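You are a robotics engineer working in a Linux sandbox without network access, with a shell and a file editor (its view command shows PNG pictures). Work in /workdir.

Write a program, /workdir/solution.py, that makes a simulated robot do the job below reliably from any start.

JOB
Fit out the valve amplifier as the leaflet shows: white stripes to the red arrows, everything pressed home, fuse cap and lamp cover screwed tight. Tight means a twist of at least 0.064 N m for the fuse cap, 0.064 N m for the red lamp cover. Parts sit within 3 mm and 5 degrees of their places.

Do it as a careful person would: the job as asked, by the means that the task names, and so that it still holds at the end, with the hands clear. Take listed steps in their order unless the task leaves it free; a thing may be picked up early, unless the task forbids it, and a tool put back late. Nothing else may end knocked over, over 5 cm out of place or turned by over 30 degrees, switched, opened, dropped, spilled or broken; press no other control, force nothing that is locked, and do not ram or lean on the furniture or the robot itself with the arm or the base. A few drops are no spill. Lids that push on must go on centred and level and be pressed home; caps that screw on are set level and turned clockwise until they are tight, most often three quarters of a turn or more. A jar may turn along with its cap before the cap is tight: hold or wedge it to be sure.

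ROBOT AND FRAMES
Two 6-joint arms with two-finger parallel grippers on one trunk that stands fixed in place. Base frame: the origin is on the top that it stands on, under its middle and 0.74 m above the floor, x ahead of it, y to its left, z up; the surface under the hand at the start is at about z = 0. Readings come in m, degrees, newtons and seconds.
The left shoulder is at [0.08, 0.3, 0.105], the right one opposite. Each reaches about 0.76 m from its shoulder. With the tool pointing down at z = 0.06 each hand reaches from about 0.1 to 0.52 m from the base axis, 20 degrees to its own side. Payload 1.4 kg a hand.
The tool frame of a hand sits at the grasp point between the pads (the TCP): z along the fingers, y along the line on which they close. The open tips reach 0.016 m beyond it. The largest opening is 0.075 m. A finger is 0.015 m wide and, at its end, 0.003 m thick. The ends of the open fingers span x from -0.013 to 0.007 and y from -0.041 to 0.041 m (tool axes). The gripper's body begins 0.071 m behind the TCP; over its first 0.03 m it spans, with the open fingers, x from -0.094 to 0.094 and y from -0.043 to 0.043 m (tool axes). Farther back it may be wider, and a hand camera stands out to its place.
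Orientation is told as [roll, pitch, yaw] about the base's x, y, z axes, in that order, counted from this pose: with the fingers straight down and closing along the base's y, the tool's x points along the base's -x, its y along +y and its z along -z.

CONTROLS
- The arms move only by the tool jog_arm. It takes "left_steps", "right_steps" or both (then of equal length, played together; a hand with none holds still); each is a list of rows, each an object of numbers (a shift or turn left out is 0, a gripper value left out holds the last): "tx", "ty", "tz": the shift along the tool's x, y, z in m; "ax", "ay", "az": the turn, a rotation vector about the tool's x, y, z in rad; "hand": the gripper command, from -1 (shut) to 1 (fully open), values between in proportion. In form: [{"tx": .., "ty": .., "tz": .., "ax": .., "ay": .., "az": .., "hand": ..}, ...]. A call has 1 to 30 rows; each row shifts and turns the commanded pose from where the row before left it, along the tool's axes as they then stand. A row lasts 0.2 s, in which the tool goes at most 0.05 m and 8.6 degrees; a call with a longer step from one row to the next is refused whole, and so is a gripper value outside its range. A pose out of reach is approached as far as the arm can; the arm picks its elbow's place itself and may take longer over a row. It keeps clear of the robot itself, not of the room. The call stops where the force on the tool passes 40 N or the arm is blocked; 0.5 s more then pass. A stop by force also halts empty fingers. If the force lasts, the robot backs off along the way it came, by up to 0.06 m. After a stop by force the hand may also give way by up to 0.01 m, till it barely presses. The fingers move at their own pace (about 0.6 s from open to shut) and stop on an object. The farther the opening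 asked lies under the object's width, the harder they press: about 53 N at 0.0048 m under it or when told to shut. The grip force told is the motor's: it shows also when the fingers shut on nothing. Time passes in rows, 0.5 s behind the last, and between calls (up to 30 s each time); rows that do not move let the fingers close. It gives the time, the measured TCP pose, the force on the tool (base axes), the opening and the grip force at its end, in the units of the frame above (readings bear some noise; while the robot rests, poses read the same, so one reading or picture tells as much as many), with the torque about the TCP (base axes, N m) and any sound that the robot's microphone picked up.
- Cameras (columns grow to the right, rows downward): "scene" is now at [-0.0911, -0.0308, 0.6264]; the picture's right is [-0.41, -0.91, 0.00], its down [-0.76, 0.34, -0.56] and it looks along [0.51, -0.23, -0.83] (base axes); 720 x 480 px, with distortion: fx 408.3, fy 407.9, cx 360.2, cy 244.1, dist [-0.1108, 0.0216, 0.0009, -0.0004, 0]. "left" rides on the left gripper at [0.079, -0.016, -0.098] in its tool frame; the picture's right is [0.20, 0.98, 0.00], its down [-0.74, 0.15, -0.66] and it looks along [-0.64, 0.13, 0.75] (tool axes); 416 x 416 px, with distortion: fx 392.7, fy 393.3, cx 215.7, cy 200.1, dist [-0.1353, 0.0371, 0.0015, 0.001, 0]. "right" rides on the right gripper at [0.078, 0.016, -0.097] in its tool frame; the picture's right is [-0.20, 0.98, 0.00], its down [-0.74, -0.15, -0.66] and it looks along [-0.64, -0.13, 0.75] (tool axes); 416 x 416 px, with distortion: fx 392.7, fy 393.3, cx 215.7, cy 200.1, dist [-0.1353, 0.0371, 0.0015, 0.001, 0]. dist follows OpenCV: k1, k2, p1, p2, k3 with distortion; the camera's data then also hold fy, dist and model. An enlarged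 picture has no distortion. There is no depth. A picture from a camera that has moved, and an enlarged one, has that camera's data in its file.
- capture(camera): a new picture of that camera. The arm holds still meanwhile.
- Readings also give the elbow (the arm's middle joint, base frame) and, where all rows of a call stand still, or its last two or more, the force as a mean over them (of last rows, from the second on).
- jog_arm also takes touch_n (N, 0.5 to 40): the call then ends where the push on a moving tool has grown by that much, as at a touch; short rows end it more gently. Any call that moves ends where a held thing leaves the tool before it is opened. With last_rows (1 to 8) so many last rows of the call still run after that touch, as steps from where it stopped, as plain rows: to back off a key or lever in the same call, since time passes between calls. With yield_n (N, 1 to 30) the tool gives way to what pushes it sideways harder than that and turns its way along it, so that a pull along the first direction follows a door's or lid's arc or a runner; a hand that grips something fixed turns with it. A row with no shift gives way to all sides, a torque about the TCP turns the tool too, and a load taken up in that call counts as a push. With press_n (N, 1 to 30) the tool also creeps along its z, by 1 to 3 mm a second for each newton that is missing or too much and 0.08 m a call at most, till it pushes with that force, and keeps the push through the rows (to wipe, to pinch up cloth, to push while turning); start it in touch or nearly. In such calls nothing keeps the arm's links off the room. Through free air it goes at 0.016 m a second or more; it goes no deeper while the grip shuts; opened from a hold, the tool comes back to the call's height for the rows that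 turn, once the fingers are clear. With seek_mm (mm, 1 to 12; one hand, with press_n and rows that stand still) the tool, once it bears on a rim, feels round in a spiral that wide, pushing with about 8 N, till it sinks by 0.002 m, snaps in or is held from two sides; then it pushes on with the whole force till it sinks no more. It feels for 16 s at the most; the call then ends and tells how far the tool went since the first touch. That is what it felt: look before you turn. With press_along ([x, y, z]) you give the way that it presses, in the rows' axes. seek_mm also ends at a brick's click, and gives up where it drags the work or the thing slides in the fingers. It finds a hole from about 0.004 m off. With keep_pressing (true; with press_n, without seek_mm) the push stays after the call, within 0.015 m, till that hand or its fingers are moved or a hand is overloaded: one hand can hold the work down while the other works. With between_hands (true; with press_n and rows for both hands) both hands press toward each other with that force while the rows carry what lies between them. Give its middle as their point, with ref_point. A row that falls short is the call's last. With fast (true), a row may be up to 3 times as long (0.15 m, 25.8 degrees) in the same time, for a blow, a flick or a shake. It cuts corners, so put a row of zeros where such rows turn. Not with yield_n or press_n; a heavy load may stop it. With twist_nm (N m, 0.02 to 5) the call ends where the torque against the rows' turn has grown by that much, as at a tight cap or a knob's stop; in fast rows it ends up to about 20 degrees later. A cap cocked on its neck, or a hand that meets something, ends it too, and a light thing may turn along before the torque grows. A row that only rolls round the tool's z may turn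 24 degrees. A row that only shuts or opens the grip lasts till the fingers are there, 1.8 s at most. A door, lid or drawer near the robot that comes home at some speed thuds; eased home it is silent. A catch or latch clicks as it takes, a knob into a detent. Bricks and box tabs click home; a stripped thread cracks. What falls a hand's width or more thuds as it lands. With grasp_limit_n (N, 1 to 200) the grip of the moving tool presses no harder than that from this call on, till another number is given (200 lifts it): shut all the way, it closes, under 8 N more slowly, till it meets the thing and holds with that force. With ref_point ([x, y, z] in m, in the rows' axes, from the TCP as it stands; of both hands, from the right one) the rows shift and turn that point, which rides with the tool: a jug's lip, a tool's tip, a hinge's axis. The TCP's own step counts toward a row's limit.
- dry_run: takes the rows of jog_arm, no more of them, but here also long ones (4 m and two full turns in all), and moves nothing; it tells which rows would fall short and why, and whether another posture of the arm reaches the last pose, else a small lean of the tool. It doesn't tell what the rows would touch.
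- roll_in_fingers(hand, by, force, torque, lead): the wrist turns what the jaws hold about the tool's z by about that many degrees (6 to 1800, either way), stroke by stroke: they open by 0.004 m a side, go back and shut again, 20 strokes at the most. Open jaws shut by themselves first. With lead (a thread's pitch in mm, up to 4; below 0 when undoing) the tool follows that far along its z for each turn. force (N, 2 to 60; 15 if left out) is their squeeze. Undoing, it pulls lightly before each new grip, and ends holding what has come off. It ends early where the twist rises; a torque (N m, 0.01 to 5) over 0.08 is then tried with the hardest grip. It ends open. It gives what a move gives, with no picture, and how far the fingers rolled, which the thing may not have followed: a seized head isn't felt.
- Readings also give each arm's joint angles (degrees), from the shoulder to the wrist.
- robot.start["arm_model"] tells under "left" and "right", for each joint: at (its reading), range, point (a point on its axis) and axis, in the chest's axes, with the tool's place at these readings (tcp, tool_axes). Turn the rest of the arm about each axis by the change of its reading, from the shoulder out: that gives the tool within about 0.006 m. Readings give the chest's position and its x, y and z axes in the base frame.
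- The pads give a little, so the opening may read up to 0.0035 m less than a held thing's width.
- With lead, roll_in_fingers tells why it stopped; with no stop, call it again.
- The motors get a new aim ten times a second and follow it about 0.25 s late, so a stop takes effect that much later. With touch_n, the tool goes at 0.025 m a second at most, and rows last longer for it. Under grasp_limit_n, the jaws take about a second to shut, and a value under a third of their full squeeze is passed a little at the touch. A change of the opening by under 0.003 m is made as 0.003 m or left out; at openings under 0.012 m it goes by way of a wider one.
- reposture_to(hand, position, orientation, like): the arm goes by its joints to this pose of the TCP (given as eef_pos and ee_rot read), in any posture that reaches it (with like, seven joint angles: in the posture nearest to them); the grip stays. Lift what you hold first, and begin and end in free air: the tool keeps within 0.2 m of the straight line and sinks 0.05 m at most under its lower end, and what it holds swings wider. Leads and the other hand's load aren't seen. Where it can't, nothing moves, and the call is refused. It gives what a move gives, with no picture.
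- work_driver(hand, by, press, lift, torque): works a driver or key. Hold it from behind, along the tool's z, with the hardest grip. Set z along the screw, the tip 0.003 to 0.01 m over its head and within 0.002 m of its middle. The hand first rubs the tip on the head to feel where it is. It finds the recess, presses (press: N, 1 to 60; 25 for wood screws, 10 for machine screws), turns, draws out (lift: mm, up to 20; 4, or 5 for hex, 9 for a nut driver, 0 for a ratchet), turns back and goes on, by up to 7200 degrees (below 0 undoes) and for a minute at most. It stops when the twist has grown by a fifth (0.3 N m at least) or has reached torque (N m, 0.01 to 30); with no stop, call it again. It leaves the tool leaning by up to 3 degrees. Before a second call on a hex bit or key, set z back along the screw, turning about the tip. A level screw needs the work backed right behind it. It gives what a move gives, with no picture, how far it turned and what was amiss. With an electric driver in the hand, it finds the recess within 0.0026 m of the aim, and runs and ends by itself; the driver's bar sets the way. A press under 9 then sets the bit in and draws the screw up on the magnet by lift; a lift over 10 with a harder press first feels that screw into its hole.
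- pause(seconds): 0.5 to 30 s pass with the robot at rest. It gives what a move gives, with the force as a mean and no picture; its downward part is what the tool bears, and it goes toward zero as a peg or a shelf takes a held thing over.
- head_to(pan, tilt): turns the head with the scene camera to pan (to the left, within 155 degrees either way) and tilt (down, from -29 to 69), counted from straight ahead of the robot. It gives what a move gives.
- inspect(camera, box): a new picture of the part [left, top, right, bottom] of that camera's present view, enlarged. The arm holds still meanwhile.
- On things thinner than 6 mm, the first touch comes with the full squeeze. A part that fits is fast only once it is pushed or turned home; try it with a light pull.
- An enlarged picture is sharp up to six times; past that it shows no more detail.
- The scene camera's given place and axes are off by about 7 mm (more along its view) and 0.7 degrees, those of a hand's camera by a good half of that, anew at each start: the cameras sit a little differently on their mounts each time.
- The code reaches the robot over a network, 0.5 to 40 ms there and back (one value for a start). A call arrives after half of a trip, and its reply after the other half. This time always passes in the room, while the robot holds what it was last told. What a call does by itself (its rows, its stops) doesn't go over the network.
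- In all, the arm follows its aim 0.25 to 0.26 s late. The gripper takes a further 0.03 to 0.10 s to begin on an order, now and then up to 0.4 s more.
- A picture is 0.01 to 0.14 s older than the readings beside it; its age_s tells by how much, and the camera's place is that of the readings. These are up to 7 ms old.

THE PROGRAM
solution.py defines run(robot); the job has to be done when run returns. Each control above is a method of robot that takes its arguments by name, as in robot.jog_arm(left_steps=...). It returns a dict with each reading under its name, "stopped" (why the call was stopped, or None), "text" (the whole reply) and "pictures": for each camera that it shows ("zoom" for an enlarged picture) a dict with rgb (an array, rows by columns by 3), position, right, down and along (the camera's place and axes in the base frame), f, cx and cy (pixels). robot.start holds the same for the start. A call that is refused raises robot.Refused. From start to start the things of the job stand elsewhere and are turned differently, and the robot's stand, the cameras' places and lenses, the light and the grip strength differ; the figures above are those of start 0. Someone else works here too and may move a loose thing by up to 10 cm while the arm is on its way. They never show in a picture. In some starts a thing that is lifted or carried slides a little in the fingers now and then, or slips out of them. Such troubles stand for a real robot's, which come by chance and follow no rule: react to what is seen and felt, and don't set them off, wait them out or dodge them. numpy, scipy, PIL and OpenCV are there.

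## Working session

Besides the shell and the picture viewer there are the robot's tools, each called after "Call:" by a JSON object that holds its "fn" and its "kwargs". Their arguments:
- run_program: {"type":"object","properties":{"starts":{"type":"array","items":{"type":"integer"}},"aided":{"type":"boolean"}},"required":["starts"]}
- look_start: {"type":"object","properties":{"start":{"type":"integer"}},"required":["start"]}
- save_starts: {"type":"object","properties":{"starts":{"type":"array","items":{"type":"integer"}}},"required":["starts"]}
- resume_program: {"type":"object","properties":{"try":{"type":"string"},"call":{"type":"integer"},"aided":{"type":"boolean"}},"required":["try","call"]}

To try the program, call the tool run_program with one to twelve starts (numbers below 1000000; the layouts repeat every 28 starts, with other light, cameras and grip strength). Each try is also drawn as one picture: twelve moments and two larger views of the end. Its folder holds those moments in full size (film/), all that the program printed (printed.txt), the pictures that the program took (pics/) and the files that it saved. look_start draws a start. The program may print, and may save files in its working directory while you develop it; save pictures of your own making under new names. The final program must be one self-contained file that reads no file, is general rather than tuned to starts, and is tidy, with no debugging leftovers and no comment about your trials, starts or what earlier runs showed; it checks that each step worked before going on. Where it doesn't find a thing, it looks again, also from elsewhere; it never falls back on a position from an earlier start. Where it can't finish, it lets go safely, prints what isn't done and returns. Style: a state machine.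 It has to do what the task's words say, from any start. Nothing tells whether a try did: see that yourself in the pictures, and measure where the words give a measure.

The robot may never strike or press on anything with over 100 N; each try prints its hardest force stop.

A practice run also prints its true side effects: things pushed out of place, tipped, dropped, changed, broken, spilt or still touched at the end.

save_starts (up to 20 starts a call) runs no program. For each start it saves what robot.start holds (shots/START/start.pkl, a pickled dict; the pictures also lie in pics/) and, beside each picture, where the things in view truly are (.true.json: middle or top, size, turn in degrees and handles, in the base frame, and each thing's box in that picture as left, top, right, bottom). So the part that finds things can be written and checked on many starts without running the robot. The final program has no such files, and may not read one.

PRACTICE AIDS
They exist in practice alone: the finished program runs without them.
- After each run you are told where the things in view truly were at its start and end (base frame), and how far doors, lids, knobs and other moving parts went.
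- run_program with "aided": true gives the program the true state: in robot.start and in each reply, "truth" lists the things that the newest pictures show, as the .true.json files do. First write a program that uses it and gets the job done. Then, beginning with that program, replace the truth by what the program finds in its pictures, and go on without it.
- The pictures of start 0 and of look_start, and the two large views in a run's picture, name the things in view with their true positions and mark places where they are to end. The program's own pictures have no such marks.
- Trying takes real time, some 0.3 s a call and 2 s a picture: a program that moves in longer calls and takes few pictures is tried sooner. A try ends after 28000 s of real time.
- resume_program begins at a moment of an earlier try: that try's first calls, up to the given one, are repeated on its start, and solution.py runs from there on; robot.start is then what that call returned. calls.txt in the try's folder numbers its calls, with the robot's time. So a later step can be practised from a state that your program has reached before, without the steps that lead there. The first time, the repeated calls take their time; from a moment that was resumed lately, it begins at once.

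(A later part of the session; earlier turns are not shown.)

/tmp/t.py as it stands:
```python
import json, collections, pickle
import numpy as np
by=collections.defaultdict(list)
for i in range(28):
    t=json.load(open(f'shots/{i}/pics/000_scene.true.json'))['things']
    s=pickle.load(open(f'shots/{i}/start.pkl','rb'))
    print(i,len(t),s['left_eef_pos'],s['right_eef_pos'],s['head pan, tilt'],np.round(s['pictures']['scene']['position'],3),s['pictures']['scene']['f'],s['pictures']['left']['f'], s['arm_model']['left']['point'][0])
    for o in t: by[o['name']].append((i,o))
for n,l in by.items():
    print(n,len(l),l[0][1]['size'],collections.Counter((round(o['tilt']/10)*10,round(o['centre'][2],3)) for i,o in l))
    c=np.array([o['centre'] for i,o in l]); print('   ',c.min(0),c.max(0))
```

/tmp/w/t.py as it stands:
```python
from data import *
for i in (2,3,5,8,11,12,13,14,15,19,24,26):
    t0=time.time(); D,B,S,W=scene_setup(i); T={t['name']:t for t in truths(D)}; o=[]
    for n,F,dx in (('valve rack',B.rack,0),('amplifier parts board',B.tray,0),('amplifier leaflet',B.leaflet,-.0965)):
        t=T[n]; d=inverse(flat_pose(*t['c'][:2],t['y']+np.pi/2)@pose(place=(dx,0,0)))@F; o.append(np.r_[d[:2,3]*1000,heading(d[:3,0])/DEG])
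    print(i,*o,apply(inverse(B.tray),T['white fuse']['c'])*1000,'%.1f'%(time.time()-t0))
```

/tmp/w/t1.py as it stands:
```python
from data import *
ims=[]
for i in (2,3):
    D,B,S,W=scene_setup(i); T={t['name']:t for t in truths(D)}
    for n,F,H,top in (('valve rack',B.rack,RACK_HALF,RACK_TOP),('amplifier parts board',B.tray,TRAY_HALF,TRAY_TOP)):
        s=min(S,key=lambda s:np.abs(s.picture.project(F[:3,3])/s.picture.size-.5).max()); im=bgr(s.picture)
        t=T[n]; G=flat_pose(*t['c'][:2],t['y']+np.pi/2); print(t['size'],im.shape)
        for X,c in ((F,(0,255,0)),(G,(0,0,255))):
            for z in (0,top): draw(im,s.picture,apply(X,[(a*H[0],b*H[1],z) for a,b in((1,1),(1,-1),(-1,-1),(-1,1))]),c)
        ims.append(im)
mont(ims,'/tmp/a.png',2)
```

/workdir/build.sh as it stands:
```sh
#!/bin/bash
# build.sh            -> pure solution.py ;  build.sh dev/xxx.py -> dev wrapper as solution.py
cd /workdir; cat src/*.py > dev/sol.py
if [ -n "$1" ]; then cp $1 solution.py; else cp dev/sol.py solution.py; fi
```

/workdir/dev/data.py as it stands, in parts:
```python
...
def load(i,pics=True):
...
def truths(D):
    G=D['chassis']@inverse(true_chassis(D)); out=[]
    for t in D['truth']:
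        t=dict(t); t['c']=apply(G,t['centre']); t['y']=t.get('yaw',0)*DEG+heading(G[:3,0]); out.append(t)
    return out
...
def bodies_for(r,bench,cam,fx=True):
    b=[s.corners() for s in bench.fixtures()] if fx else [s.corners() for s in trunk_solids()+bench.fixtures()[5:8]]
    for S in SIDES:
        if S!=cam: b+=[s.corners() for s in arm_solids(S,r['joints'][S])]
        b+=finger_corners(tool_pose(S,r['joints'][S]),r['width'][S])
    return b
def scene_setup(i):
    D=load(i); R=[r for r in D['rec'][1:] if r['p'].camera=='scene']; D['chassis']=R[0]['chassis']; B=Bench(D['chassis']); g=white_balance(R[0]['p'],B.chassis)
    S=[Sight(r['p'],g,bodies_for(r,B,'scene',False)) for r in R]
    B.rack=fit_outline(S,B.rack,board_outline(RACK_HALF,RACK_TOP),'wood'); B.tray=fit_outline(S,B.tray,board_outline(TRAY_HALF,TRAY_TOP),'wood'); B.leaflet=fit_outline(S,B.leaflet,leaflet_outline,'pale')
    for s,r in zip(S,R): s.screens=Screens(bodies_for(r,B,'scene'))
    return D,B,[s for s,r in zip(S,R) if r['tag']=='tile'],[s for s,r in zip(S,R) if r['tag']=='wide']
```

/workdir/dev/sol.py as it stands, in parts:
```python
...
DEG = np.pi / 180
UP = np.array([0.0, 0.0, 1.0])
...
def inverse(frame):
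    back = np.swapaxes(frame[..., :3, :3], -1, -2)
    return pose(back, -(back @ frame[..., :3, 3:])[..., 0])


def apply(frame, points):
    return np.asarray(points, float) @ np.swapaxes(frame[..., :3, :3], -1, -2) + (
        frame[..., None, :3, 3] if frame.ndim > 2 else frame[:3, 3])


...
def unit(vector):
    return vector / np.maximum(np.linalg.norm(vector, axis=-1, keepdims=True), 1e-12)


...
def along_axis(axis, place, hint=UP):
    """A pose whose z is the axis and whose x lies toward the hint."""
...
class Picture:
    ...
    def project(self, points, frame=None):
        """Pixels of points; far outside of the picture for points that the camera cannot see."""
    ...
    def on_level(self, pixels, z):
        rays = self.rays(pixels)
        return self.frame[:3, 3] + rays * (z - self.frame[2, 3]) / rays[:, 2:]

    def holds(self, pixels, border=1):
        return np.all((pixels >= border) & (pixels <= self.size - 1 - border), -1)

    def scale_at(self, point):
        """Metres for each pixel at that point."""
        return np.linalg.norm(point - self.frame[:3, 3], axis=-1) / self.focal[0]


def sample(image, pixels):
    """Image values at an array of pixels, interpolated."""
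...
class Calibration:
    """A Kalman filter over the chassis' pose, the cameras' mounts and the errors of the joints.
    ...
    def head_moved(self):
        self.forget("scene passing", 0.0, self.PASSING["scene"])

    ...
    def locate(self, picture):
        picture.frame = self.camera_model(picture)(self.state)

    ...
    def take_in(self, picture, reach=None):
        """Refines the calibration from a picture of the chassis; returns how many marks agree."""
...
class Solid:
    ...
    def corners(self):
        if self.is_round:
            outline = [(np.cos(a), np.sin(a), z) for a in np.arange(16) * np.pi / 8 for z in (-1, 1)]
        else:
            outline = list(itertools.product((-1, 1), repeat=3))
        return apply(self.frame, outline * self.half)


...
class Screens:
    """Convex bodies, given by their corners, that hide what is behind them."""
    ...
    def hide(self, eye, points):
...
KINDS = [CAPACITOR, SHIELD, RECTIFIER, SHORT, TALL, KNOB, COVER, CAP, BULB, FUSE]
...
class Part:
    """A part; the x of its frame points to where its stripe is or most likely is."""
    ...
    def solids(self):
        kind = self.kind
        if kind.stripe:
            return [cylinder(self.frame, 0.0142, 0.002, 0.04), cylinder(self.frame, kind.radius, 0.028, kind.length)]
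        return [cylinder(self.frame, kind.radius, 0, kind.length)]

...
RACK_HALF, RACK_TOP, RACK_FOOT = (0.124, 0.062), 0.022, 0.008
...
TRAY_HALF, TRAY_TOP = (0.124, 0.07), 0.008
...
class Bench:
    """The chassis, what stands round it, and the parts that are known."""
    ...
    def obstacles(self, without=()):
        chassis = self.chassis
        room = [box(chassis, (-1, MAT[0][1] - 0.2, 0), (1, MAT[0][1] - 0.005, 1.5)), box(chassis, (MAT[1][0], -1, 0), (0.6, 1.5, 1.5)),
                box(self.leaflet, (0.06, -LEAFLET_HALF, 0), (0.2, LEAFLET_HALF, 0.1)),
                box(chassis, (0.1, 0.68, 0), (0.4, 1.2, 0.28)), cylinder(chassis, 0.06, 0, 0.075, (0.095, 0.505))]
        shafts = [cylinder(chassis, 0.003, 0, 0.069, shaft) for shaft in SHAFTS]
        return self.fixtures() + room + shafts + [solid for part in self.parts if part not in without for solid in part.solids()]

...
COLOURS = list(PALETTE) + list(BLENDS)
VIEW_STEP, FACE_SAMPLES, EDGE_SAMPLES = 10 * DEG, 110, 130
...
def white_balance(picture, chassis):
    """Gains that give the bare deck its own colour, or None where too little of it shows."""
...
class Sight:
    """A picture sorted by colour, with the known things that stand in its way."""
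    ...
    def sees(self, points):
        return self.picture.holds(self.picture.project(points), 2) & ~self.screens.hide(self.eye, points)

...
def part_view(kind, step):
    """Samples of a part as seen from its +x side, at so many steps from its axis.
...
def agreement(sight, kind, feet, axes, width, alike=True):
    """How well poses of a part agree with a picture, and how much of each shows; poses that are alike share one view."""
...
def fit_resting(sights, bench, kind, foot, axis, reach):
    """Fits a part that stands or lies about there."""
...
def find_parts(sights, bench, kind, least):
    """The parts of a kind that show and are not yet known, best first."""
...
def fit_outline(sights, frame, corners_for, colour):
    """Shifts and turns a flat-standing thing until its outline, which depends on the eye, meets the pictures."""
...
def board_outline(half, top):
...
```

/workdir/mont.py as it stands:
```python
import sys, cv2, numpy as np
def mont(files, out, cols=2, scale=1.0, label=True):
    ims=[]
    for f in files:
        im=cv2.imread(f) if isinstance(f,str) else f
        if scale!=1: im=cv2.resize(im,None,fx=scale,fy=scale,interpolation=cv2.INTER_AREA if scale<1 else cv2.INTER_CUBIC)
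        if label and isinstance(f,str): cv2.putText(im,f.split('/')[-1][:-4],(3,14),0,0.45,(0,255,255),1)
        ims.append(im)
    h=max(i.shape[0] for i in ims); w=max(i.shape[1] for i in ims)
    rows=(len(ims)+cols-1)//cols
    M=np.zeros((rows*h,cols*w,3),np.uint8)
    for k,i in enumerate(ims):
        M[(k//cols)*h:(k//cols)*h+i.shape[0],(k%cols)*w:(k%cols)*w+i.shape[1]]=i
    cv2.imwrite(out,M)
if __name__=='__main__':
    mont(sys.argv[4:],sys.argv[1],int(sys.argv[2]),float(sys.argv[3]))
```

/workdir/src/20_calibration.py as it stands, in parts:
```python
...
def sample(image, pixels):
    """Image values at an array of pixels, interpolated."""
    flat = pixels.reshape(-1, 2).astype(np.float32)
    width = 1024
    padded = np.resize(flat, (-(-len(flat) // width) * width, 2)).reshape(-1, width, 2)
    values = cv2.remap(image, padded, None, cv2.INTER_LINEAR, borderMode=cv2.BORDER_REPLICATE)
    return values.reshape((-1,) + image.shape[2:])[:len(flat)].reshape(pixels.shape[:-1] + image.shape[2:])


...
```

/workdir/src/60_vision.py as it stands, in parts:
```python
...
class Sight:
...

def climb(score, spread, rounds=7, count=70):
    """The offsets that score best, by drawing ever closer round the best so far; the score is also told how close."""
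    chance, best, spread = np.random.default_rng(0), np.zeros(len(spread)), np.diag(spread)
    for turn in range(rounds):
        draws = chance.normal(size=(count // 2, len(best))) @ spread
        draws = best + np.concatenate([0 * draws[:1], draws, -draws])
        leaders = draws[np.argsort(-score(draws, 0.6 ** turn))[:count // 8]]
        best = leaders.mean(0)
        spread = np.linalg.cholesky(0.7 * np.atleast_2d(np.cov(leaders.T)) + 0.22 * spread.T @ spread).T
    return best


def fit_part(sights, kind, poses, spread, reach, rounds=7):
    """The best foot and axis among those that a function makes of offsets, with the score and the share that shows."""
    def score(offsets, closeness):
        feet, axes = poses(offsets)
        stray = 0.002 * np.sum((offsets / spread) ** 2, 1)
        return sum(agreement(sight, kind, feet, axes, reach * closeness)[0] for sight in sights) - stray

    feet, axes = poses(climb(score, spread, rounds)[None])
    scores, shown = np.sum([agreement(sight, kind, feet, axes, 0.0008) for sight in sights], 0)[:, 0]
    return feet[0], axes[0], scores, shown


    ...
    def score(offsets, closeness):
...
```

View /tmp/a.png

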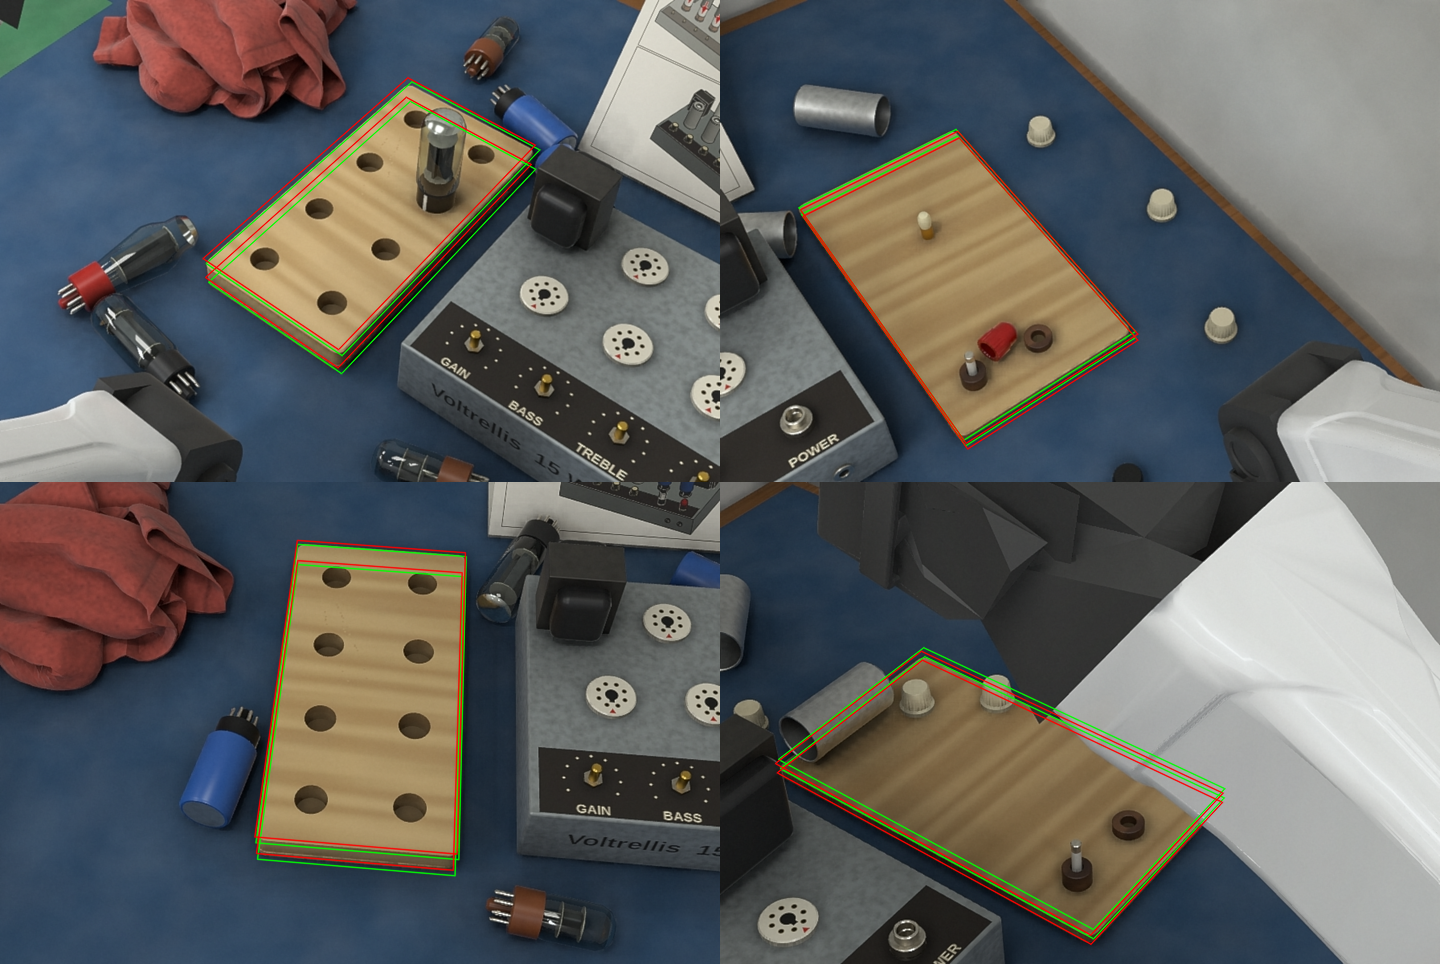

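```bash
cd /workdir; python3 - <<'E'
import re
s=open('src/60_vision.py').read()
old=s[s.index("def climb("):s.index("def fit_part(")]
new='''def climb(score, spread, rounds=7, count=70):
    """The offsets that score best, by drawing ever closer round the best so far; the score is also told how close."""
    chance, best, scatter = np.random.default_rng(0), np.zeros(len(spread)), np.diag(spread)
    for turn in range(rounds):
        draws = chance.normal(size=(count // 2, len(best))) @ scatter
        draws = best + np.concatenate([0 * draws[:1], draws, -draws])
        leaders = draws[np.argsort(-score(draws, 0.6 ** turn))[:count // 8]]
        best = leaders.mean(0)
        scatter = np.linalg.cholesky(0.6 * np.atleast_2d(np.cov(leaders.T)) + np.diag(np.square(spread)) * (0.45 * 0.6 ** turn) ** 2).T
    return best


'''
s=s.replace(old,new); open('src/60_vision.py','w').write(s)
E
./build.sh dev/e6.py; cd /tmp/w; python3 t.py
```

```text
2 [-2.1 -5.2 -0.2] [ 2.8 -0.1  0. ] [ 1.9  0.1 -0. ] [-94.8  40.1  24. ] 1.9
3 [-3.8 -0.9  0. ] [ 1.5 -4.   0.2] [ 3.  -0.8 -0.4] [-93.3  45.4  24. ] 1.6
5 [-3.1 -6.2 -0.1] [ 2.6 -1.1  0.4] [ 3.2 -0.1  0. ] [-93.4  41.1  24. ] 1.5
8 [-3.1  0.2 -0.3] [ 0.6 -2.   0.1] [ 4.9 -1.   2. ] [-92.5  42.2  24. ] 1.5
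11 [ 1.8 -5.5 -1.1] [1.7 9.  0.3] [ 3.7 -0.9 -0. ] [-93.5  31.4  24. ] 1.4
12 [ 0.2 -0.4 -0.4] [-2.7 -0.1 -0.1] [ 3.  -0.1  0.1] [-89.4  40.1  24. ] 1.4
13 [-4.7 -1.9 -0.3] [3.3 2.8 0.5] [ 3.4  0.2 -0.7] [-95.  38.  24.] 1.4
14 [-1.9 -4.9 -0.5] [1.2 5.9 0.6] [ 3.1 -0.5 -0.1] [-93.2  34.7  24. ] 1.4
15 [3.6 3.1 0.4] [-5.8  3.9  0.3] [ 2.2  2.4 -0.6] [-86.   36.6  24. ] 1.4
19 [-3.5  4.2 -0.3] [-2.4  2.3  0.3] [ 3.7 -0.2  0. ] [-89.1  37.6  24. ] 1.4
24 [ 0.3 -2.1 -0.2] [-0.1  7.1  0.7] [ 2.9  0.2 -0.5] [-91.9  32.9  24. ] 1.3
26 [ 1.  -6.7 -0.2] [4.8 8.9 0.8] [ 3.8 -0.5 -0.2] [-96.8  31.2  24. ] 1.3
```

```bash
cd /tmp/w; sed -i 's/for i in (2,3):/for i in (11,26):/' t1.py; rm -f /tmp/a.png; python3 t1.py
```

```text
[0.124, 0.248, 0.022] (482, 720, 3)
[0.14, 0.248, 0.02] (482, 720, 3)
[0.124, 0.248, 0.022] (482, 720, 3)
[0.14, 0.248, 0.02] (482, 720, 3)
```

View /tmp/a.png

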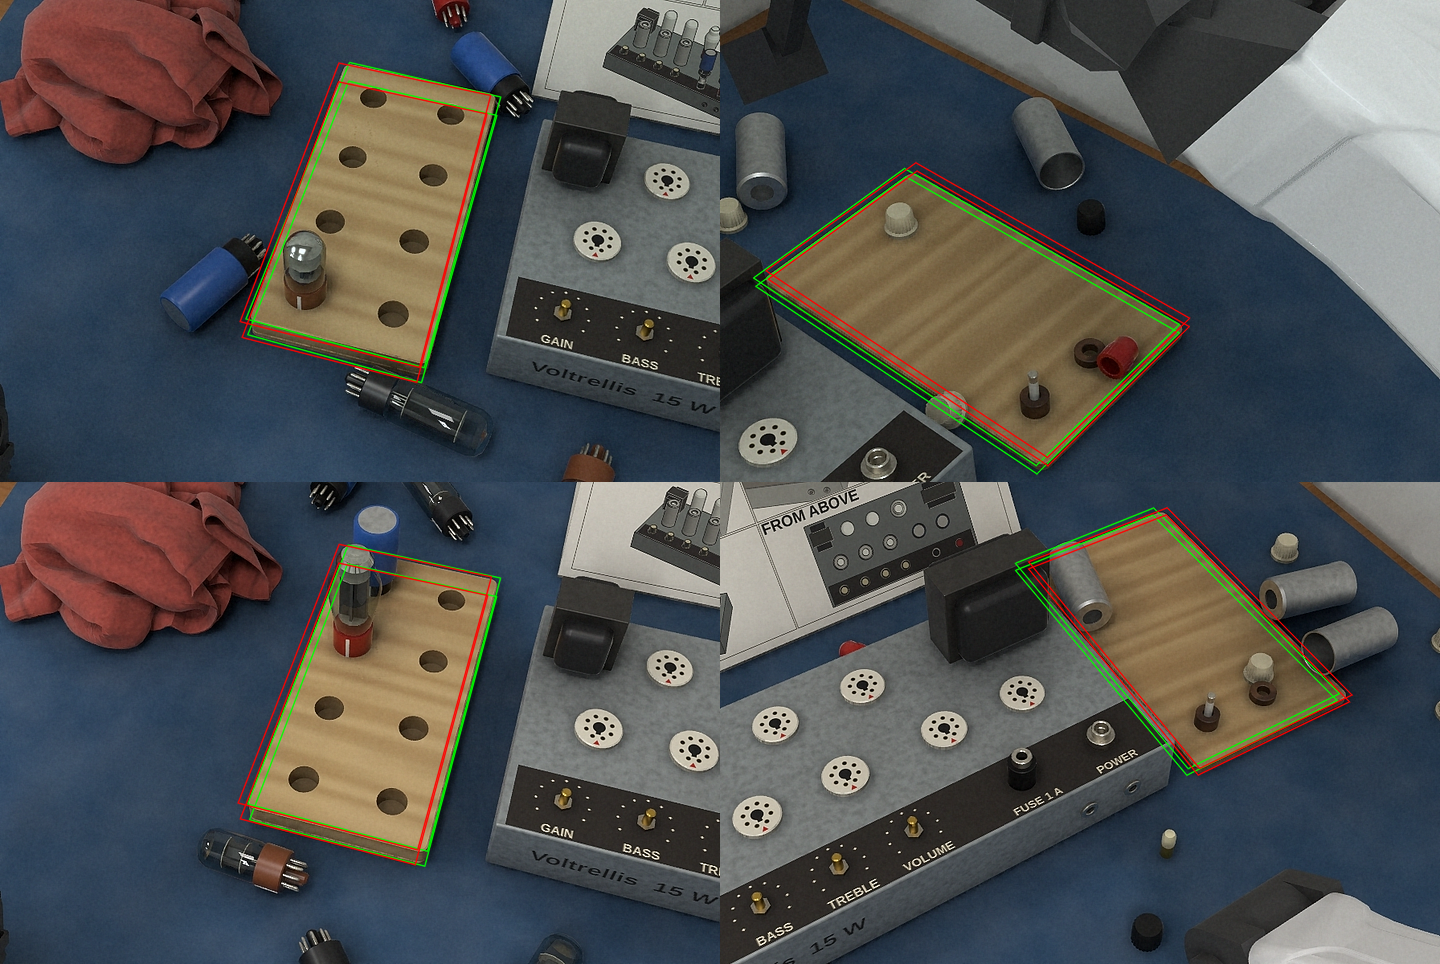

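```bash
cd /workdir; python3 - <<'E'
s=open('dev/data.py').read()
s=s[:s.index("def scene_setup")]+'''def recalibrate(D,tiles=True):
    C=Calibration(D['start']); C.nominal_mount=D['mount']; C.state=D['state'].copy(); C.covariance=D['cov'].copy()
    R=[r for r in D['rec'] if r['p'].camera=='scene']
    if tiles:
        for r in R:
            if r['tag']=='wide': C.head_moved()
            elif r['tag']=='tile': r['n']=C.take_in(r['p'],.012)
    C.head_moved()
    for r in R: C.locate(r['p'])
    D['chassis']=C.chassis; return C
def scene_setup(i,tiles=True):
    D=load(i); R=[r for r in D['rec'][1:] if r['p'].camera=='scene']; recalibrate(D,tiles); B=Bench(D['chassis']); g=white_balance(R[0]['p'],B.chassis)
    S=[Sight(r['p'],g,bodies_for(r,B,'scene',False)) for r in R]
    B.rack=fit_outline(S,B.rack,board_outline(RACK_HALF,RACK_TOP),'wood'); B.tray=fit_outline(S,B.tray,board_outline(TRAY_HALF,TRAY_TOP),'wood'); B.leaflet=fit_outline(S,B.leaflet,leaflet_outline,'pale')
    for s,r in zip(S,R): s.screens=Screens(bodies_for(r,B,'scene'))
    return D,B,[s for s,r in zip(S,R) if r['tag']=='tile'],[s for s,r in zip(S,R) if r['tag']=='wide']
'''
open('dev/data.py','w').write(s)
E
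cd /tmp/w; python3 t.py; sed -i 's/scene_setup(i)/scene_setup(i,False)/' t.py; python3 t.py
```

```text
2 [-3.  -1.9 -0.4] [-3.6  1.8 -0.1] [ 2.8  1.8 -0.1] [-88.5  38.   24. ] 2.4
3 [-3.6 -2.  -0. ] [ 4.3 -2.7 -0. ] [ 3.8 -0.3 -0.3] [-96.3  43.6  24. ] 2.3
5 [-3.3 -1.7  0. ] [-3.6 -2.9  0.1] [ 2.6  0.7 -0.4] [-87.5  42.3  24. ] 2.1
8 [-4.   0.2  0.1] [ 0.5 -1.3 -0.4] [ 4.7 -0.9  1.8] [-92.8  40.6  24. ] 2.1
11 [-3.  -2.5 -0.4] [ 1.3  6.6 -0. ] [ 3.9 -0.3 -0.2] [-93.3  33.4  24. ] 2.1
12 [-1.9 -6.6 -0.7] [-3.3  4.6  0.1] [ 3.8 -3.6 -0. ] [-88.7  35.5  24. ] 2.1
13 [-1.2 -4.9 -0.8] [2.4 1.6 0.7] [ 4.  -1.  -0.1] [-94.   39.5  24. ] 2.1
14 [-2.9 -1.6 -0. ] [2.5 4.4 0.2] [ 3.2  0.2 -0.2] [-94.7  35.5  24. ] 2.1
15 [ 5.  -3.9  0.3] [-1.2  0.5  0.5] [ 2.8  0.6 -0.4] [-90.4  40.4  24. ] 2.1
19 [-3.7 10.1 -0.2] [ 1.3 -2.6  0.6] [ 3.2 -2.8  0.3] [-92.6  43.   24. ] 2.1
24 [-2.4  3.3 -0.2] [0.5 2.3 0.5] [ 2.6  1.3 -0.5] [-92.6  37.3  24. ] 2.1
26 [0.8 0.6 0.2] [2.2 1.6 0.7] [ 2.3  1.2 -1.4] [-94.2  38.3  24. ] 2.0
2 [-2.6 -1.8 -0.4] [-4.2 -0.8  0. ] [ 3.   1.6 -0. ] [-87.8  40.8  24. ] 1.7
3 [-5.  -1.9  0.2] [ 4.4 -2.8 -0.3] [ 3.  -0.5 -0.1] [-96.6  43.4  24. ] 1.5
5 [-4.4 -1.  -0.4] [-2.9 -3.8  0.2] [ 2.4  0.7 -0.1] [-88.1  43.5  24. ] 1.4
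8 [-3.9  2.8 -0.3] [ 1.  -3.1  0.2] [4.6 2.  1.5] [-92.9  43.4  24. ] 1.5
11 [-3.2 -4.3 -0.5] [ 1.   7.6 -0. ] [ 3.7 -0.9  0.2] [-93.   32.3  24. ] 1.5
12 [-0.4 -4.4 -2.3] [-3.9  5.9  0.1] [ 3.5 -5.1 -0. ] [-88.1  34.2  24. ] 1.5
13 [ 2.5 -5.4 -0.8] [2.1 2.9 0.9] [ 3.9 -0.9  0.1] [-93.5  38.6  24. ] 1.5
14 [-3.8 -2.5 -0. ] [3.6 4.9 0.2] [ 2.9 -0.4 -0. ] [-95.8  35.   24. ] 1.5
15 [ 8.2 -4.1  0.3] [-3.1  0.9  2. ] [ 2.2  0.1 -0.3] [-87.5  42.2  24. ] 1.5
19 [-3.8  5.8 -0.5] [ 1.7 -3.9  0.4] [3.1 2.  0.2] [-93.1  44.   24. ] 1.5
24 [-1.8  3.2 -0.2] [-0.1  2.5  0.5] [ 2.5  1.  -0.7] [-92.   37.1  24. ] 1.5
26 [-0.8  1.2  0.2] [3.2 0.6 0.6] [ 2.9  1.6 -1. ] [-95.2  39.3  24. ] 1.4
```

```bash
cd /tmp/w; cat > t2.py <<'E'
from data import *
import os
def match(T,part):
    c=[t for t in T if t['name']==part.kind.name]
    if not c: return None,9
    t=min(c,key=lambda t:np.linalg.norm(t['c']-part.middle)); return t,np.linalg.norm(t['c']-part.middle)
if __name__=='__main__':
  for i in map(int,sys.argv[1:]):
    D,B,S,W=scene_setup(i); T=truths(D); t0=time.time()
    for kind in KINDS:
        P=find_parts(S,B,kind,0.1); n=sum(t['name']==kind.name for t in T); o=''
        for p in P:
            t,d=match(T,p); o+=' %.2f%s'%(p.quality,('(%.0f)'%(d*1000) if d<.02 else 'X'))
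        print(i,kind.name,n,o)
        B.parts+=[p for p in P[:n] if match(T,p)[1]<.02]
    print('%.1f s'%(time.time()-t0))
E
python3 t2.py 0 2 3
```

```text
0 blue capacitor 2  0.38X
0 valve shield 3  0.40(2)
0 rectifier valve 1 
0 short valve 3  0.61(2) 0.43X
0 tall valve 2  0.55X 0.55X 0.54(3) 0.50X 0.49X 0.41X 0.39X 0.15X
0 cream knob 4  0.78(3) 0.76(4) 0.74(2)
0 red lamp cover 1 
0 fuse cap 1  0.60(3) 0.53X 0.47X 0.47X 0.46X 0.40X 0.38X 0.33X 0.28X 0.26X
0 pilot bulb 1  0.48(2) 0.43X 0.38X 0.25X
0 white fuse 1  0.65X 0.65X 0.61X 0.55X 0.54X 0.53X 0.53X 0.52X 0.52X 0.52X 0.51X 0.51X 0.51X 0.51X 0.50X 0.50X 0.50X 0.48X 0.48X 0.48X 0.47X 0.47X 0.47X 0.47X 0.46X 0.46X 0.46X 0.45X 0.45X 0.45X 0.45X 0.45X 0.45X 0.45X 0.45X 0.44X 0.44X 0.44X 0.44X 0.44X 0.43X 0.43X 0.43X 0.43X 0.43X 0.43X 0.43X 0.42X 0.42X 0.42X 0.42X 0.42X 0.42X 0.42X 0.42X 0.42X 0.42X 0.42X 0.42X 0.42X 0.41X 0.41X 0.41X 0.41X 0.41X 0.41X 0.41X 0.41X 0.41X 0.41X 0.41X 0.41X 0.40X 0.40X 0.40X 0.40X 0.40X 0.40X 0.40X 0.40X 0.40X 0.40X 0.40X 0.40X 0.40X 0.40X 0.40X 0.39X 0.38X 0.38X 0.37X 0.37X 0.37X 0.36X 0.36X 0.36X 0.36X 0.36X 0.36X 0.36X 0.36X 0.36X 0.36X 0.35X 0.35X 0.35X 0.35X 0.35X 0.35X 0.35X 0.35X 0.35X 0.35X 0.35X 0.35X 0.34X 0.34X 0.34X 0.34X 0.34X 0.33X 0.33X 0.33X 0.32X 0.32X 0.31X 0.27X
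83.9 s
2 blue capacitor 2 
2 valve shield 3  0.41(1) 0.35(2) 0.25X
2 rectifier valve 1  0.44(4) 0.13X
2 short valve 3  0.48(3) 0.46(3)
2 tall valve 2  0.69(1) 0.57X 0.48X 0.47X 0.43X 0.38(13) 0.20X 0.19X
2 cream knob 4  0.74(1) 0.73(1) 0.73(1) 0.72(2)
2 red lamp cover 1  0.34(5)
2 fuse cap 1  0.49(2) 0.35X 0.34X 0.33X 0.32X 0.27X
2 pilot bulb 1  0.70(0)
2 white fuse 1  0.60X 0.60X 0.60X 0.57X 0.57X 0.52X 0.52X 0.51X 0.50X 0.49X 0.49X 0.47X 0.47X 0.47X 0.46X 0.46X 0.46X 0.46X 0.46X 0.45X 0.45X 0.45X 0.45X 0.44X 0.44X 0.44X 0.44X 0.44X 0.43X 0.43X 0.43X 0.43X 0.42X 0.41X 0.40X 0.40X 0.39X 0.39X 0.38X 0.38X 0.38X 0.38X 0.38X 0.38X 0.37X 0.37X 0.37X 0.37X 0.37X 0.36X 0.36X 0.36X 0.35X 0.35X 0.35X 0.35X 0.35X 0.35X 0.34X 0.34X 0.34X 0.32X 0.28X
29.1 s
3 blue capacitor 2  0.39(3)
3 valve shield 3  0.34(1) 0.33(2) 0.31X 0.29X 0.26X 0.22X
3 rectifier valve 1  0.59(3)
3 short valve 3  0.54(2)
3 tall valve 2  0.60X 0.60X 0.58X 0.57X 0.56X 0.55X 0.53(2) 0.51X 0.43X 0.42X 0.27X
3 cream knob 4  0.71(2) 0.70(3) 0.53(4)
3 red lamp cover 1 
3 fuse cap 1  0.62X 0.58X 0.52X 0.45X 0.43X 0.41X 0.36X 0.36X 0.34X 0.34X 0.29X
3 pilot bulb 1  0.43X
3 white fuse 1  0.55X 0.55X 0.55X 0.53X 0.53X 0.53X 0.53X 0.52X 0.52X 0.50X 0.48X 0.48X 0.48X 0.48X 0.47X 0.47X 0.46X 0.46X 0.46X 0.45X 0.45X 0.43X 0.43X 0.42X 0.41X 0.40X 0.40X 0.39X 0.39X 0.39X 0.38X 0.38X 0.38X 0.38X 0.38X 0.38X 0.38X 0.37X 0.36X 0.36X 0.36X 0.36X 0.35X 0.35X 0.35X 0.35X 0.35X 0.35X 0.35X 0.35X 0.34X 0.33X 0.33X 0.33X 0.33X 0.33X 0.33X 0.33X 0.33X 0.32X 0.32X 0.32X 0.32X 0.32X 0.32X 0.32X 0.32X 0.32X 0.32X 0.32X 0.31X 0.31X 0.31X 0.29X 0.29X 0.22X
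21.6 s
```

```bash
cd /tmp/w; cat > t3.py <<'E'
from data import *
KIND={k.name:k for k in KINDS}
def true_parts(D,B,S):
    out=[]
    for t in truths(D):
        k=KIND.get(t['name'])
        if not k: continue
        if t['tilt']<30 or t['tilt']>150:
            ax=UP*(1 if t['tilt']<30 else -1); out.append((t,[(t['c']-ax*k.length/2,ax)]))
        else:
            h=t['y']-np.pi/2; e=(90-t['tilt'])*DEG
            out.append((t,[(t['c']-a*k.length/2,a) for a in [np.array([np.cos(h+s)*np.cos(e),np.sin(h+s)*np.cos(e),np.sin(e)]) for s in np.arange(24)*15*DEG]]))
    return out
if __name__=='__main__':
  res={}
  for i in range(28):
    D,B,S,W=scene_setup(i); res[i]=[]
    for t,H in true_parts(D,B,S):
        k=KIND[t['name']]; feet,axes=map(np.array,zip(*H))
        c=[s for s in S if s.picture.holds(s.picture.project(t['c']),30)]
        if not c: res[i].append((t,None)); continue
        j=min(range(len(S)),key=lambda j:np.abs(S[j].picture.project(t['c'])/S[j].picture.size-.5).max()); s=S[j]
        sc,sh=agreement(s,k,feet,axes,.004,False); b=np.argmax(sc)
        f,a,score,shown=fit_resting([s],B,k,feet[b],axes[b],.003)
        res[i].append((t,dict(j=j,b=b,foot=f,axis=a,score=score,shown=shown,f0=feet[0],a0=axes[0])))
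  pickle.dump(res,open('tp.pkl','wb'))
  for k in KINDS:
    R=[(t,r) for i in res for t,r in res[i] if t['name']==k.name and r]
    v=[r for t,r in R if r['shown']>.7]
    print(k.name,len(R),'shown>.7:',len(v),'>.3:',sum(r['shown']>.3 for t,r in R),'q',np.percentile([r['score']/r['shown'] for r in v],[0,10,50,90])*100,'b',np.bincount([r['b'] for r in v],minlength=24))
E
time python3 t3.py
```

```text
blue capacitor 56 shown>.7: 41 >.3: 52 q [24.9 32.2 43.4 53.9] b [32  3  0  0  0  0  0  0  0  0  0  1  3  0  0  0  0  0  0  0  0  0  0  2]
valve shield 84 shown>.7: 53 >.3: 67 q [16.2 24.1 33.2 40.9] b [10  2  0  0  0  0  1  0  0  0  1 14 17  1  0  0  0  0  0  0  0  0  0  7]
rectifier valve 28 shown>.7: 28 >.3: 28 q [24.1 26.1 44.8 58.3] b [ 9  0  0  0  0  0  0  0  0  0  0  0  1  0  0  0  0  0  0  0  0  1  2 15]
short valve 84 shown>.7: 79 >.3: 83 q [22.1 38.3 50.9 57.9] b [65  8  0  0  0  0  0  0  0  0  0  0  0  0  0  0  0  0  0  0  0  0  0  6]
tall valve 56 shown>.7: 50 >.3: 55 q [32.3 37.9 54.8 63. ] b [43  4  0  0  0  0  0  0  0  0  0  1  1  0  0  0  0  0  0  1  0  0  0  0]
cream knob 107 shown>.7: 64 >.3: 77 q [-15.6  53.8  68.6  75.2] b [63  0  0  0  0  0  0  0  0  0  0  0  0  0  0  0  0  0  1  0  0  0  0  0]
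red lamp cover 28 shown>.7: 19 >.3: 20 q [14.7 21.7 35.7 53.8] b [0 1 0 0 1 4 5 1 1 0 0 1 0 1 0 0 1 1 2 0 0 0 0 0]
fuse cap 26 shown>.7: 18 >.3: 20 q [32.7 38.1 46.5 53.4] b [18  0  0  0  0  0  0  0  0  0  0  0  0  0  0  0  0  0  0  0  0  0  0  0]
pilot bulb 27 shown>.7: 20 >.3: 20 q [33.6 38.5 49.2 74.6] b [20  0  0  0  0  0  0  0  0  0  0  0  0  0  0  0  0  0  0  0  0  0  0  0]
white fuse 28 shown>.7: 28 >.3: 28 q [22.7 27.1 31.6 36.9] b [28  0  0  0  0  0  0  0  0  0  0  0  0  0  0  0  0  0  0  0  0  0  0  0]
real	1m21.048s
user	1m26.402s
sys	0m0.795s
```

```bash
cd /tmp/w; cat > t4.py <<'E'
from data import *
KIND={k.name:k for k in KINDS}
res=pickle.load(open('tp.pkl','rb')); col={}; crops={k.name:[] for k in KINDS}; rng=np.random.default_rng(0)
for i in range(28):
    D,B,S,W=scene_setup(i)
    for t,r in res[i]:
        if not r: continue
        k=KIND[t['name']]; B.parts.append(Part(k,along_axis(r['axis'],r['foot'])))
        s=S[r['j']]; p=s.picture; c=p.project(t['c']); h=int(.065/p.scale_at(t['c'])) if k.length>.05 else int(.03/p.scale_at(t['c']))
        if r['shown']<.8: continue
        toward=unit(s.eye-t['c']); side=unit(np.cross(r['axis'],toward)); v=part_view(k,int(round(np.arccos(toward@r['axis'])/VIEW_STEP)))
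        pts=r['foot']+v[:,:3]@np.stack([np.cross(side,r['axis']),side,r['axis']]); px=p.project(pts); ok=s.sees(pts)
        for c_,x,o in zip(v[:FACE_SAMPLES,6],sample(s.rgb,px[:FACE_SAMPLES]),ok):
            if o: col.setdefault((k.name,COLOURS[int(c_)]),[]).append(x)
        M=np.array([[60/h,0,60-c[0]*60/h],[0,60/h,60-c[1]*60/h]]); im=cv2.warpAffine(np.clip(s.rgb,0,255).astype(np.uint8)[...,::-1],M,(120,120))
        for q in px[FACE_SAMPLES:]: cv2.circle(im,tuple(np.round(M@np.r_[q,1]).astype(int)),0,(0,255,0))
        crops[k.name].append(im)
    sol=B.obstacles()
    for s in S:
        s.screens=Screens([]) if 0 else s.screens
        px=rng.uniform(0,1,(300,2))*(s.picture.size-1); ps=Screens([x.corners() for p in B.parts for x in p.solids()])
        P=s.picture.on_level(px,0.001); l=apply(inverse(B.chassis),P)
        ok=s.sees(P)&~ps.hide(s.eye,P)&(l[:,0]>-.3)&(l[:,0]<.33)&(abs(l[:,1])<.46)
        col.setdefault(('bg','mat'),[]).extend(sample(s.rgb,px[ok]))
        for F,H,z in((B.tray,TRAY_HALF,.0085),(B.rack,RACK_HALF,.0225)):
            P=s.picture.on_level(px,z); l=apply(inverse(F),P); ok=s.sees(P)&~ps.hide(s.eye,P)&np.all(abs(l[:,:2])<np.array(H)-.005,1)
            col.setdefault(('bg','wood'),[]).extend(sample(s.rgb,px[ok]))
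pickle.dump(col,open('col.pkl','wb'))
mont([im for k in KINDS for im in (crops[k.name]+[np.zeros((120,120,3),np.uint8)]*12)[:12]],'/tmp/a.png',12)
E
rm -f /tmp/a.png; python3 t4.py
```

```text
Traceback (most recent call last):
  File "/tmp/w/t4.py", line 27, in <module>
    col.setdefault(('bg','wood'),[]).extend(sample(s.rgb,px[ok]))
                                            ~~~~~~^^^^^^^^^^^^^^
  File "/workdir/dev/sol.py", line 242, in sample
    values = cv2.remap(image, padded, None, cv2.INTER_LINEAR, borderMode=cv2.BORDER_REPLICATE)
cv2.error: OpenCV(4.12.0) /io/opencv/modules/imgproc/src/imgwarp.cpp:1703: error: (-215:Assertion failed) !_map1.empty() in function 'remap'
```

View /tmp/a.png

```text
The path /tmp/a.png does not exist. Please provide a valid path.
```

```bash
cd /workdir; python3 - <<'E'
s=open('src/20_calibration.py').read()
s=s.replace("padded = np.resize(flat, (-(-len(flat) // width) * width, 2)).reshape(-1, width, 2)","padded = np.pad(flat, ((0, width - len(flat) % width), (0, 0))).reshape(-1, width, 2)")
open('src/20_calibration.py','w').write(s)
E
./build.sh dev/e6.py; cd /tmp/w; python3 t4.py
```

```text
(no output)
```

View /tmp/a.png

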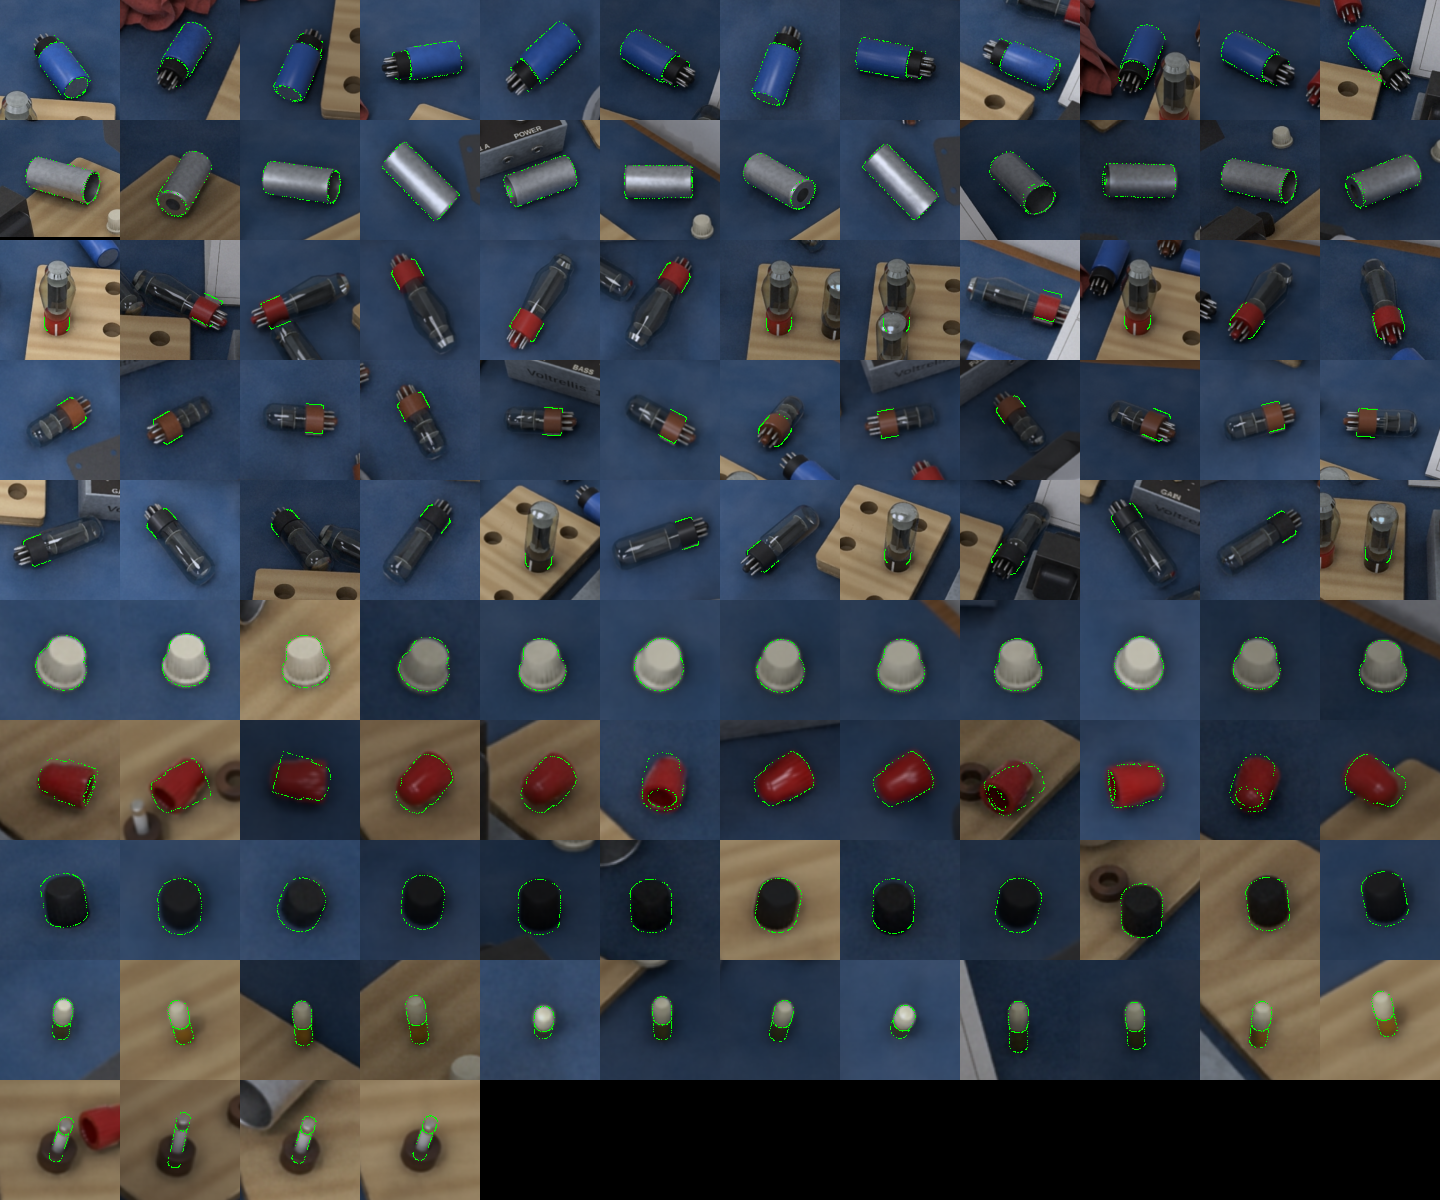

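```bash
cd /tmp/w; cat > t5.py <<'E'
from data import *
col=pickle.load(open('col.pkl','rb')); ims=[]
for key,v in col.items():
    v=np.array(v); log=np.log(v+8); a,b,l=log[:,0]-log[:,1],log[:,2]-log[:,1],log.mean(1)
    im=np.full((200,360,3),255,np.uint8)
    for k in np.random.permutation(len(v))[:2500]:
        c=tuple(int(x) for x in np.clip(v[k,::-1]*1.3,0,235))
        cv2.circle(im,(int(70+a[k]*80),int(120-b[k]*100)),1,c,-1); cv2.circle(im,(int(280+(a[k]-b[k])*45),int(200-(l[k]-2.5)*62)),1,c,-1)
    cv2.line(im,(70,0),(70,200),(0,200,0)); cv2.line(im,(0,120),(190,120),(0,200,0)); cv2.line(im,(280,0),(280,200),(0,200,0)); cv2.rectangle(im,(0,0),(359,199),(0,0,0))
    cv2.putText(im,'%s %s'%key,(3,12),0,.45,(0,0,255)); ims.append(im)
    print(key,len(v),'a',np.percentile(a,[10,50,90])*100,'b',np.percentile(b,[10,50,90])*100,'l',np.exp(np.percentile(l,[10,50,90]))-8,np.median(v,0))
mont(ims,'/tmp/a.png',4)
E
rm -f /tmp/a.png; python3 t5.py
```

```text
('pilot bulb', 'cream') 1402 a [-1.4  1.1  5.8] b [-16.7 -10.6  -4.4] l [ 80.8 116.2 165.1] [122.4 120.1 107.1]
('pilot bulb', 'brass') 796 a [-9.1  1.9 32.9] b [-97.2 -44.   -7.5] l [22.8 35.8 56.1] [44.1 43.5 21.3]
('tall valve', 'grey') 3645 a [-15.6  -5.4  -1.7] b [-1.4  5.7 17.8] l [36.1 55.8 96.4] [51.4 55.8 62.1]
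('tall valve', 'black') 1699 a [-10.8  -2.3   5.9] b [-6.3  6.9 17.4] l [24.  36.5 58.8] [35.2 36.  37.9]
('rectifier valve', 'grey') 2054 a [-10.2  -4.5   2.4] b [-5.7  4.6 11.9] l [ 33.6  53.9 111.8] [51.  54.  58.4]
('rectifier valve', 'red') 1018 a [ 25.5  97.2 112.4] b [-27.8  -2.6   9.6] l [33.6 54.2 89.3] [110.   37.9  36.2]
('blue capacitor', 'blue') 3232 a [-53.6 -43.3 -26.5] b [43.6 56.3 60.8] l [40.7 64.7 88.4] [ 37.5  61.7 114.7]
('blue capacitor', 'metal') 242 a [-20.9  -7.9  -2.6] b [ 5.2 16.9 29.5] l [ 48.4  65.2 144.2] [52.  63.4 85.2]
('blue capacitor', 'black') 1022 a [-10.3  -1.4   3.8] b [-0.8  5.6 19.6] l [11.  22.9 39.3] [22.1 22.5 24.6]
('short valve', 'brown') 4292 a [13.6 40.1 45.9] b [-31.1 -21.9   5.2] l [38.  57.6 81. ] [83.5 54.  42.5]
('short valve', 'grey') 4211 a [-18.7  -5.2  -2.5] b [-0.9  5.4 19.9] l [ 39.2  55.9 103.2] [51.8 55.8 62.5]
('valve shield', 'inside') 840 a [-13.1  -3.5   3. ] b [-1.8  6.3 19.2] l [25.8 47.  74.8] [42.8 46.4 50.2]
('valve shield', 'metal') 4336 a [-9.2 -2.7  0.6] b [ 1.8  5.2 14.8] l [ 58.6 100.8 147.6] [ 98.4  99.9 105. ]
('fuse cap', 'black') 1972 a [-19.2  -2.8  12.3] b [-17.4   6.   24.2] l [ 9.9 21.9 35.7] [21.3 21.7 23.4]
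('cream knob', 'cream') 6666 a [-0.4  2.   4.6] b [-11.2  -7.8  -2.3] l [ 83.1 119.2 162.9] [124.6 121.9 111.7]
('bg', 'mat') 31490 a [-33.6 -29.4 -24.6] b [28.5 31.8 34.1] l [40.5 56.5 74.1] [39.9 56.  79.3]
('bg', 'wood') 7715 a [12.5 15.1 18. ] b [-28.8 -26.  -23.1] l [ 73.  107.7 135.7] [131.7 112.3  84. ]
('red lamp cover', 'red') 1852 a [ 29.2 110.5 134.5] b [-18.4   0.2  22. ] l [26.  41.5 57.4] [92.5 26.9 27.3]
('red lamp cover', 'dark red') 128 a [110.1 159.5 190.8] b [-7.8  0.6  9. ] l [ 8.7 13.8 35.4] [60.2  4.3  4. ]
('white fuse', 'pale') 194 a [-0.7  1.   7.8] b [-5.2  2.1  3.4] l [ 60.1 111.3 148.2] [112.4 110.5 112.2]
('white fuse', 'grey') 170 a [ 0.9  7.7 17.7] b [-21.9 -10.2  -0.9] l [ 39.7 107.5 134. ] [118.5 108.8  97.8]
```

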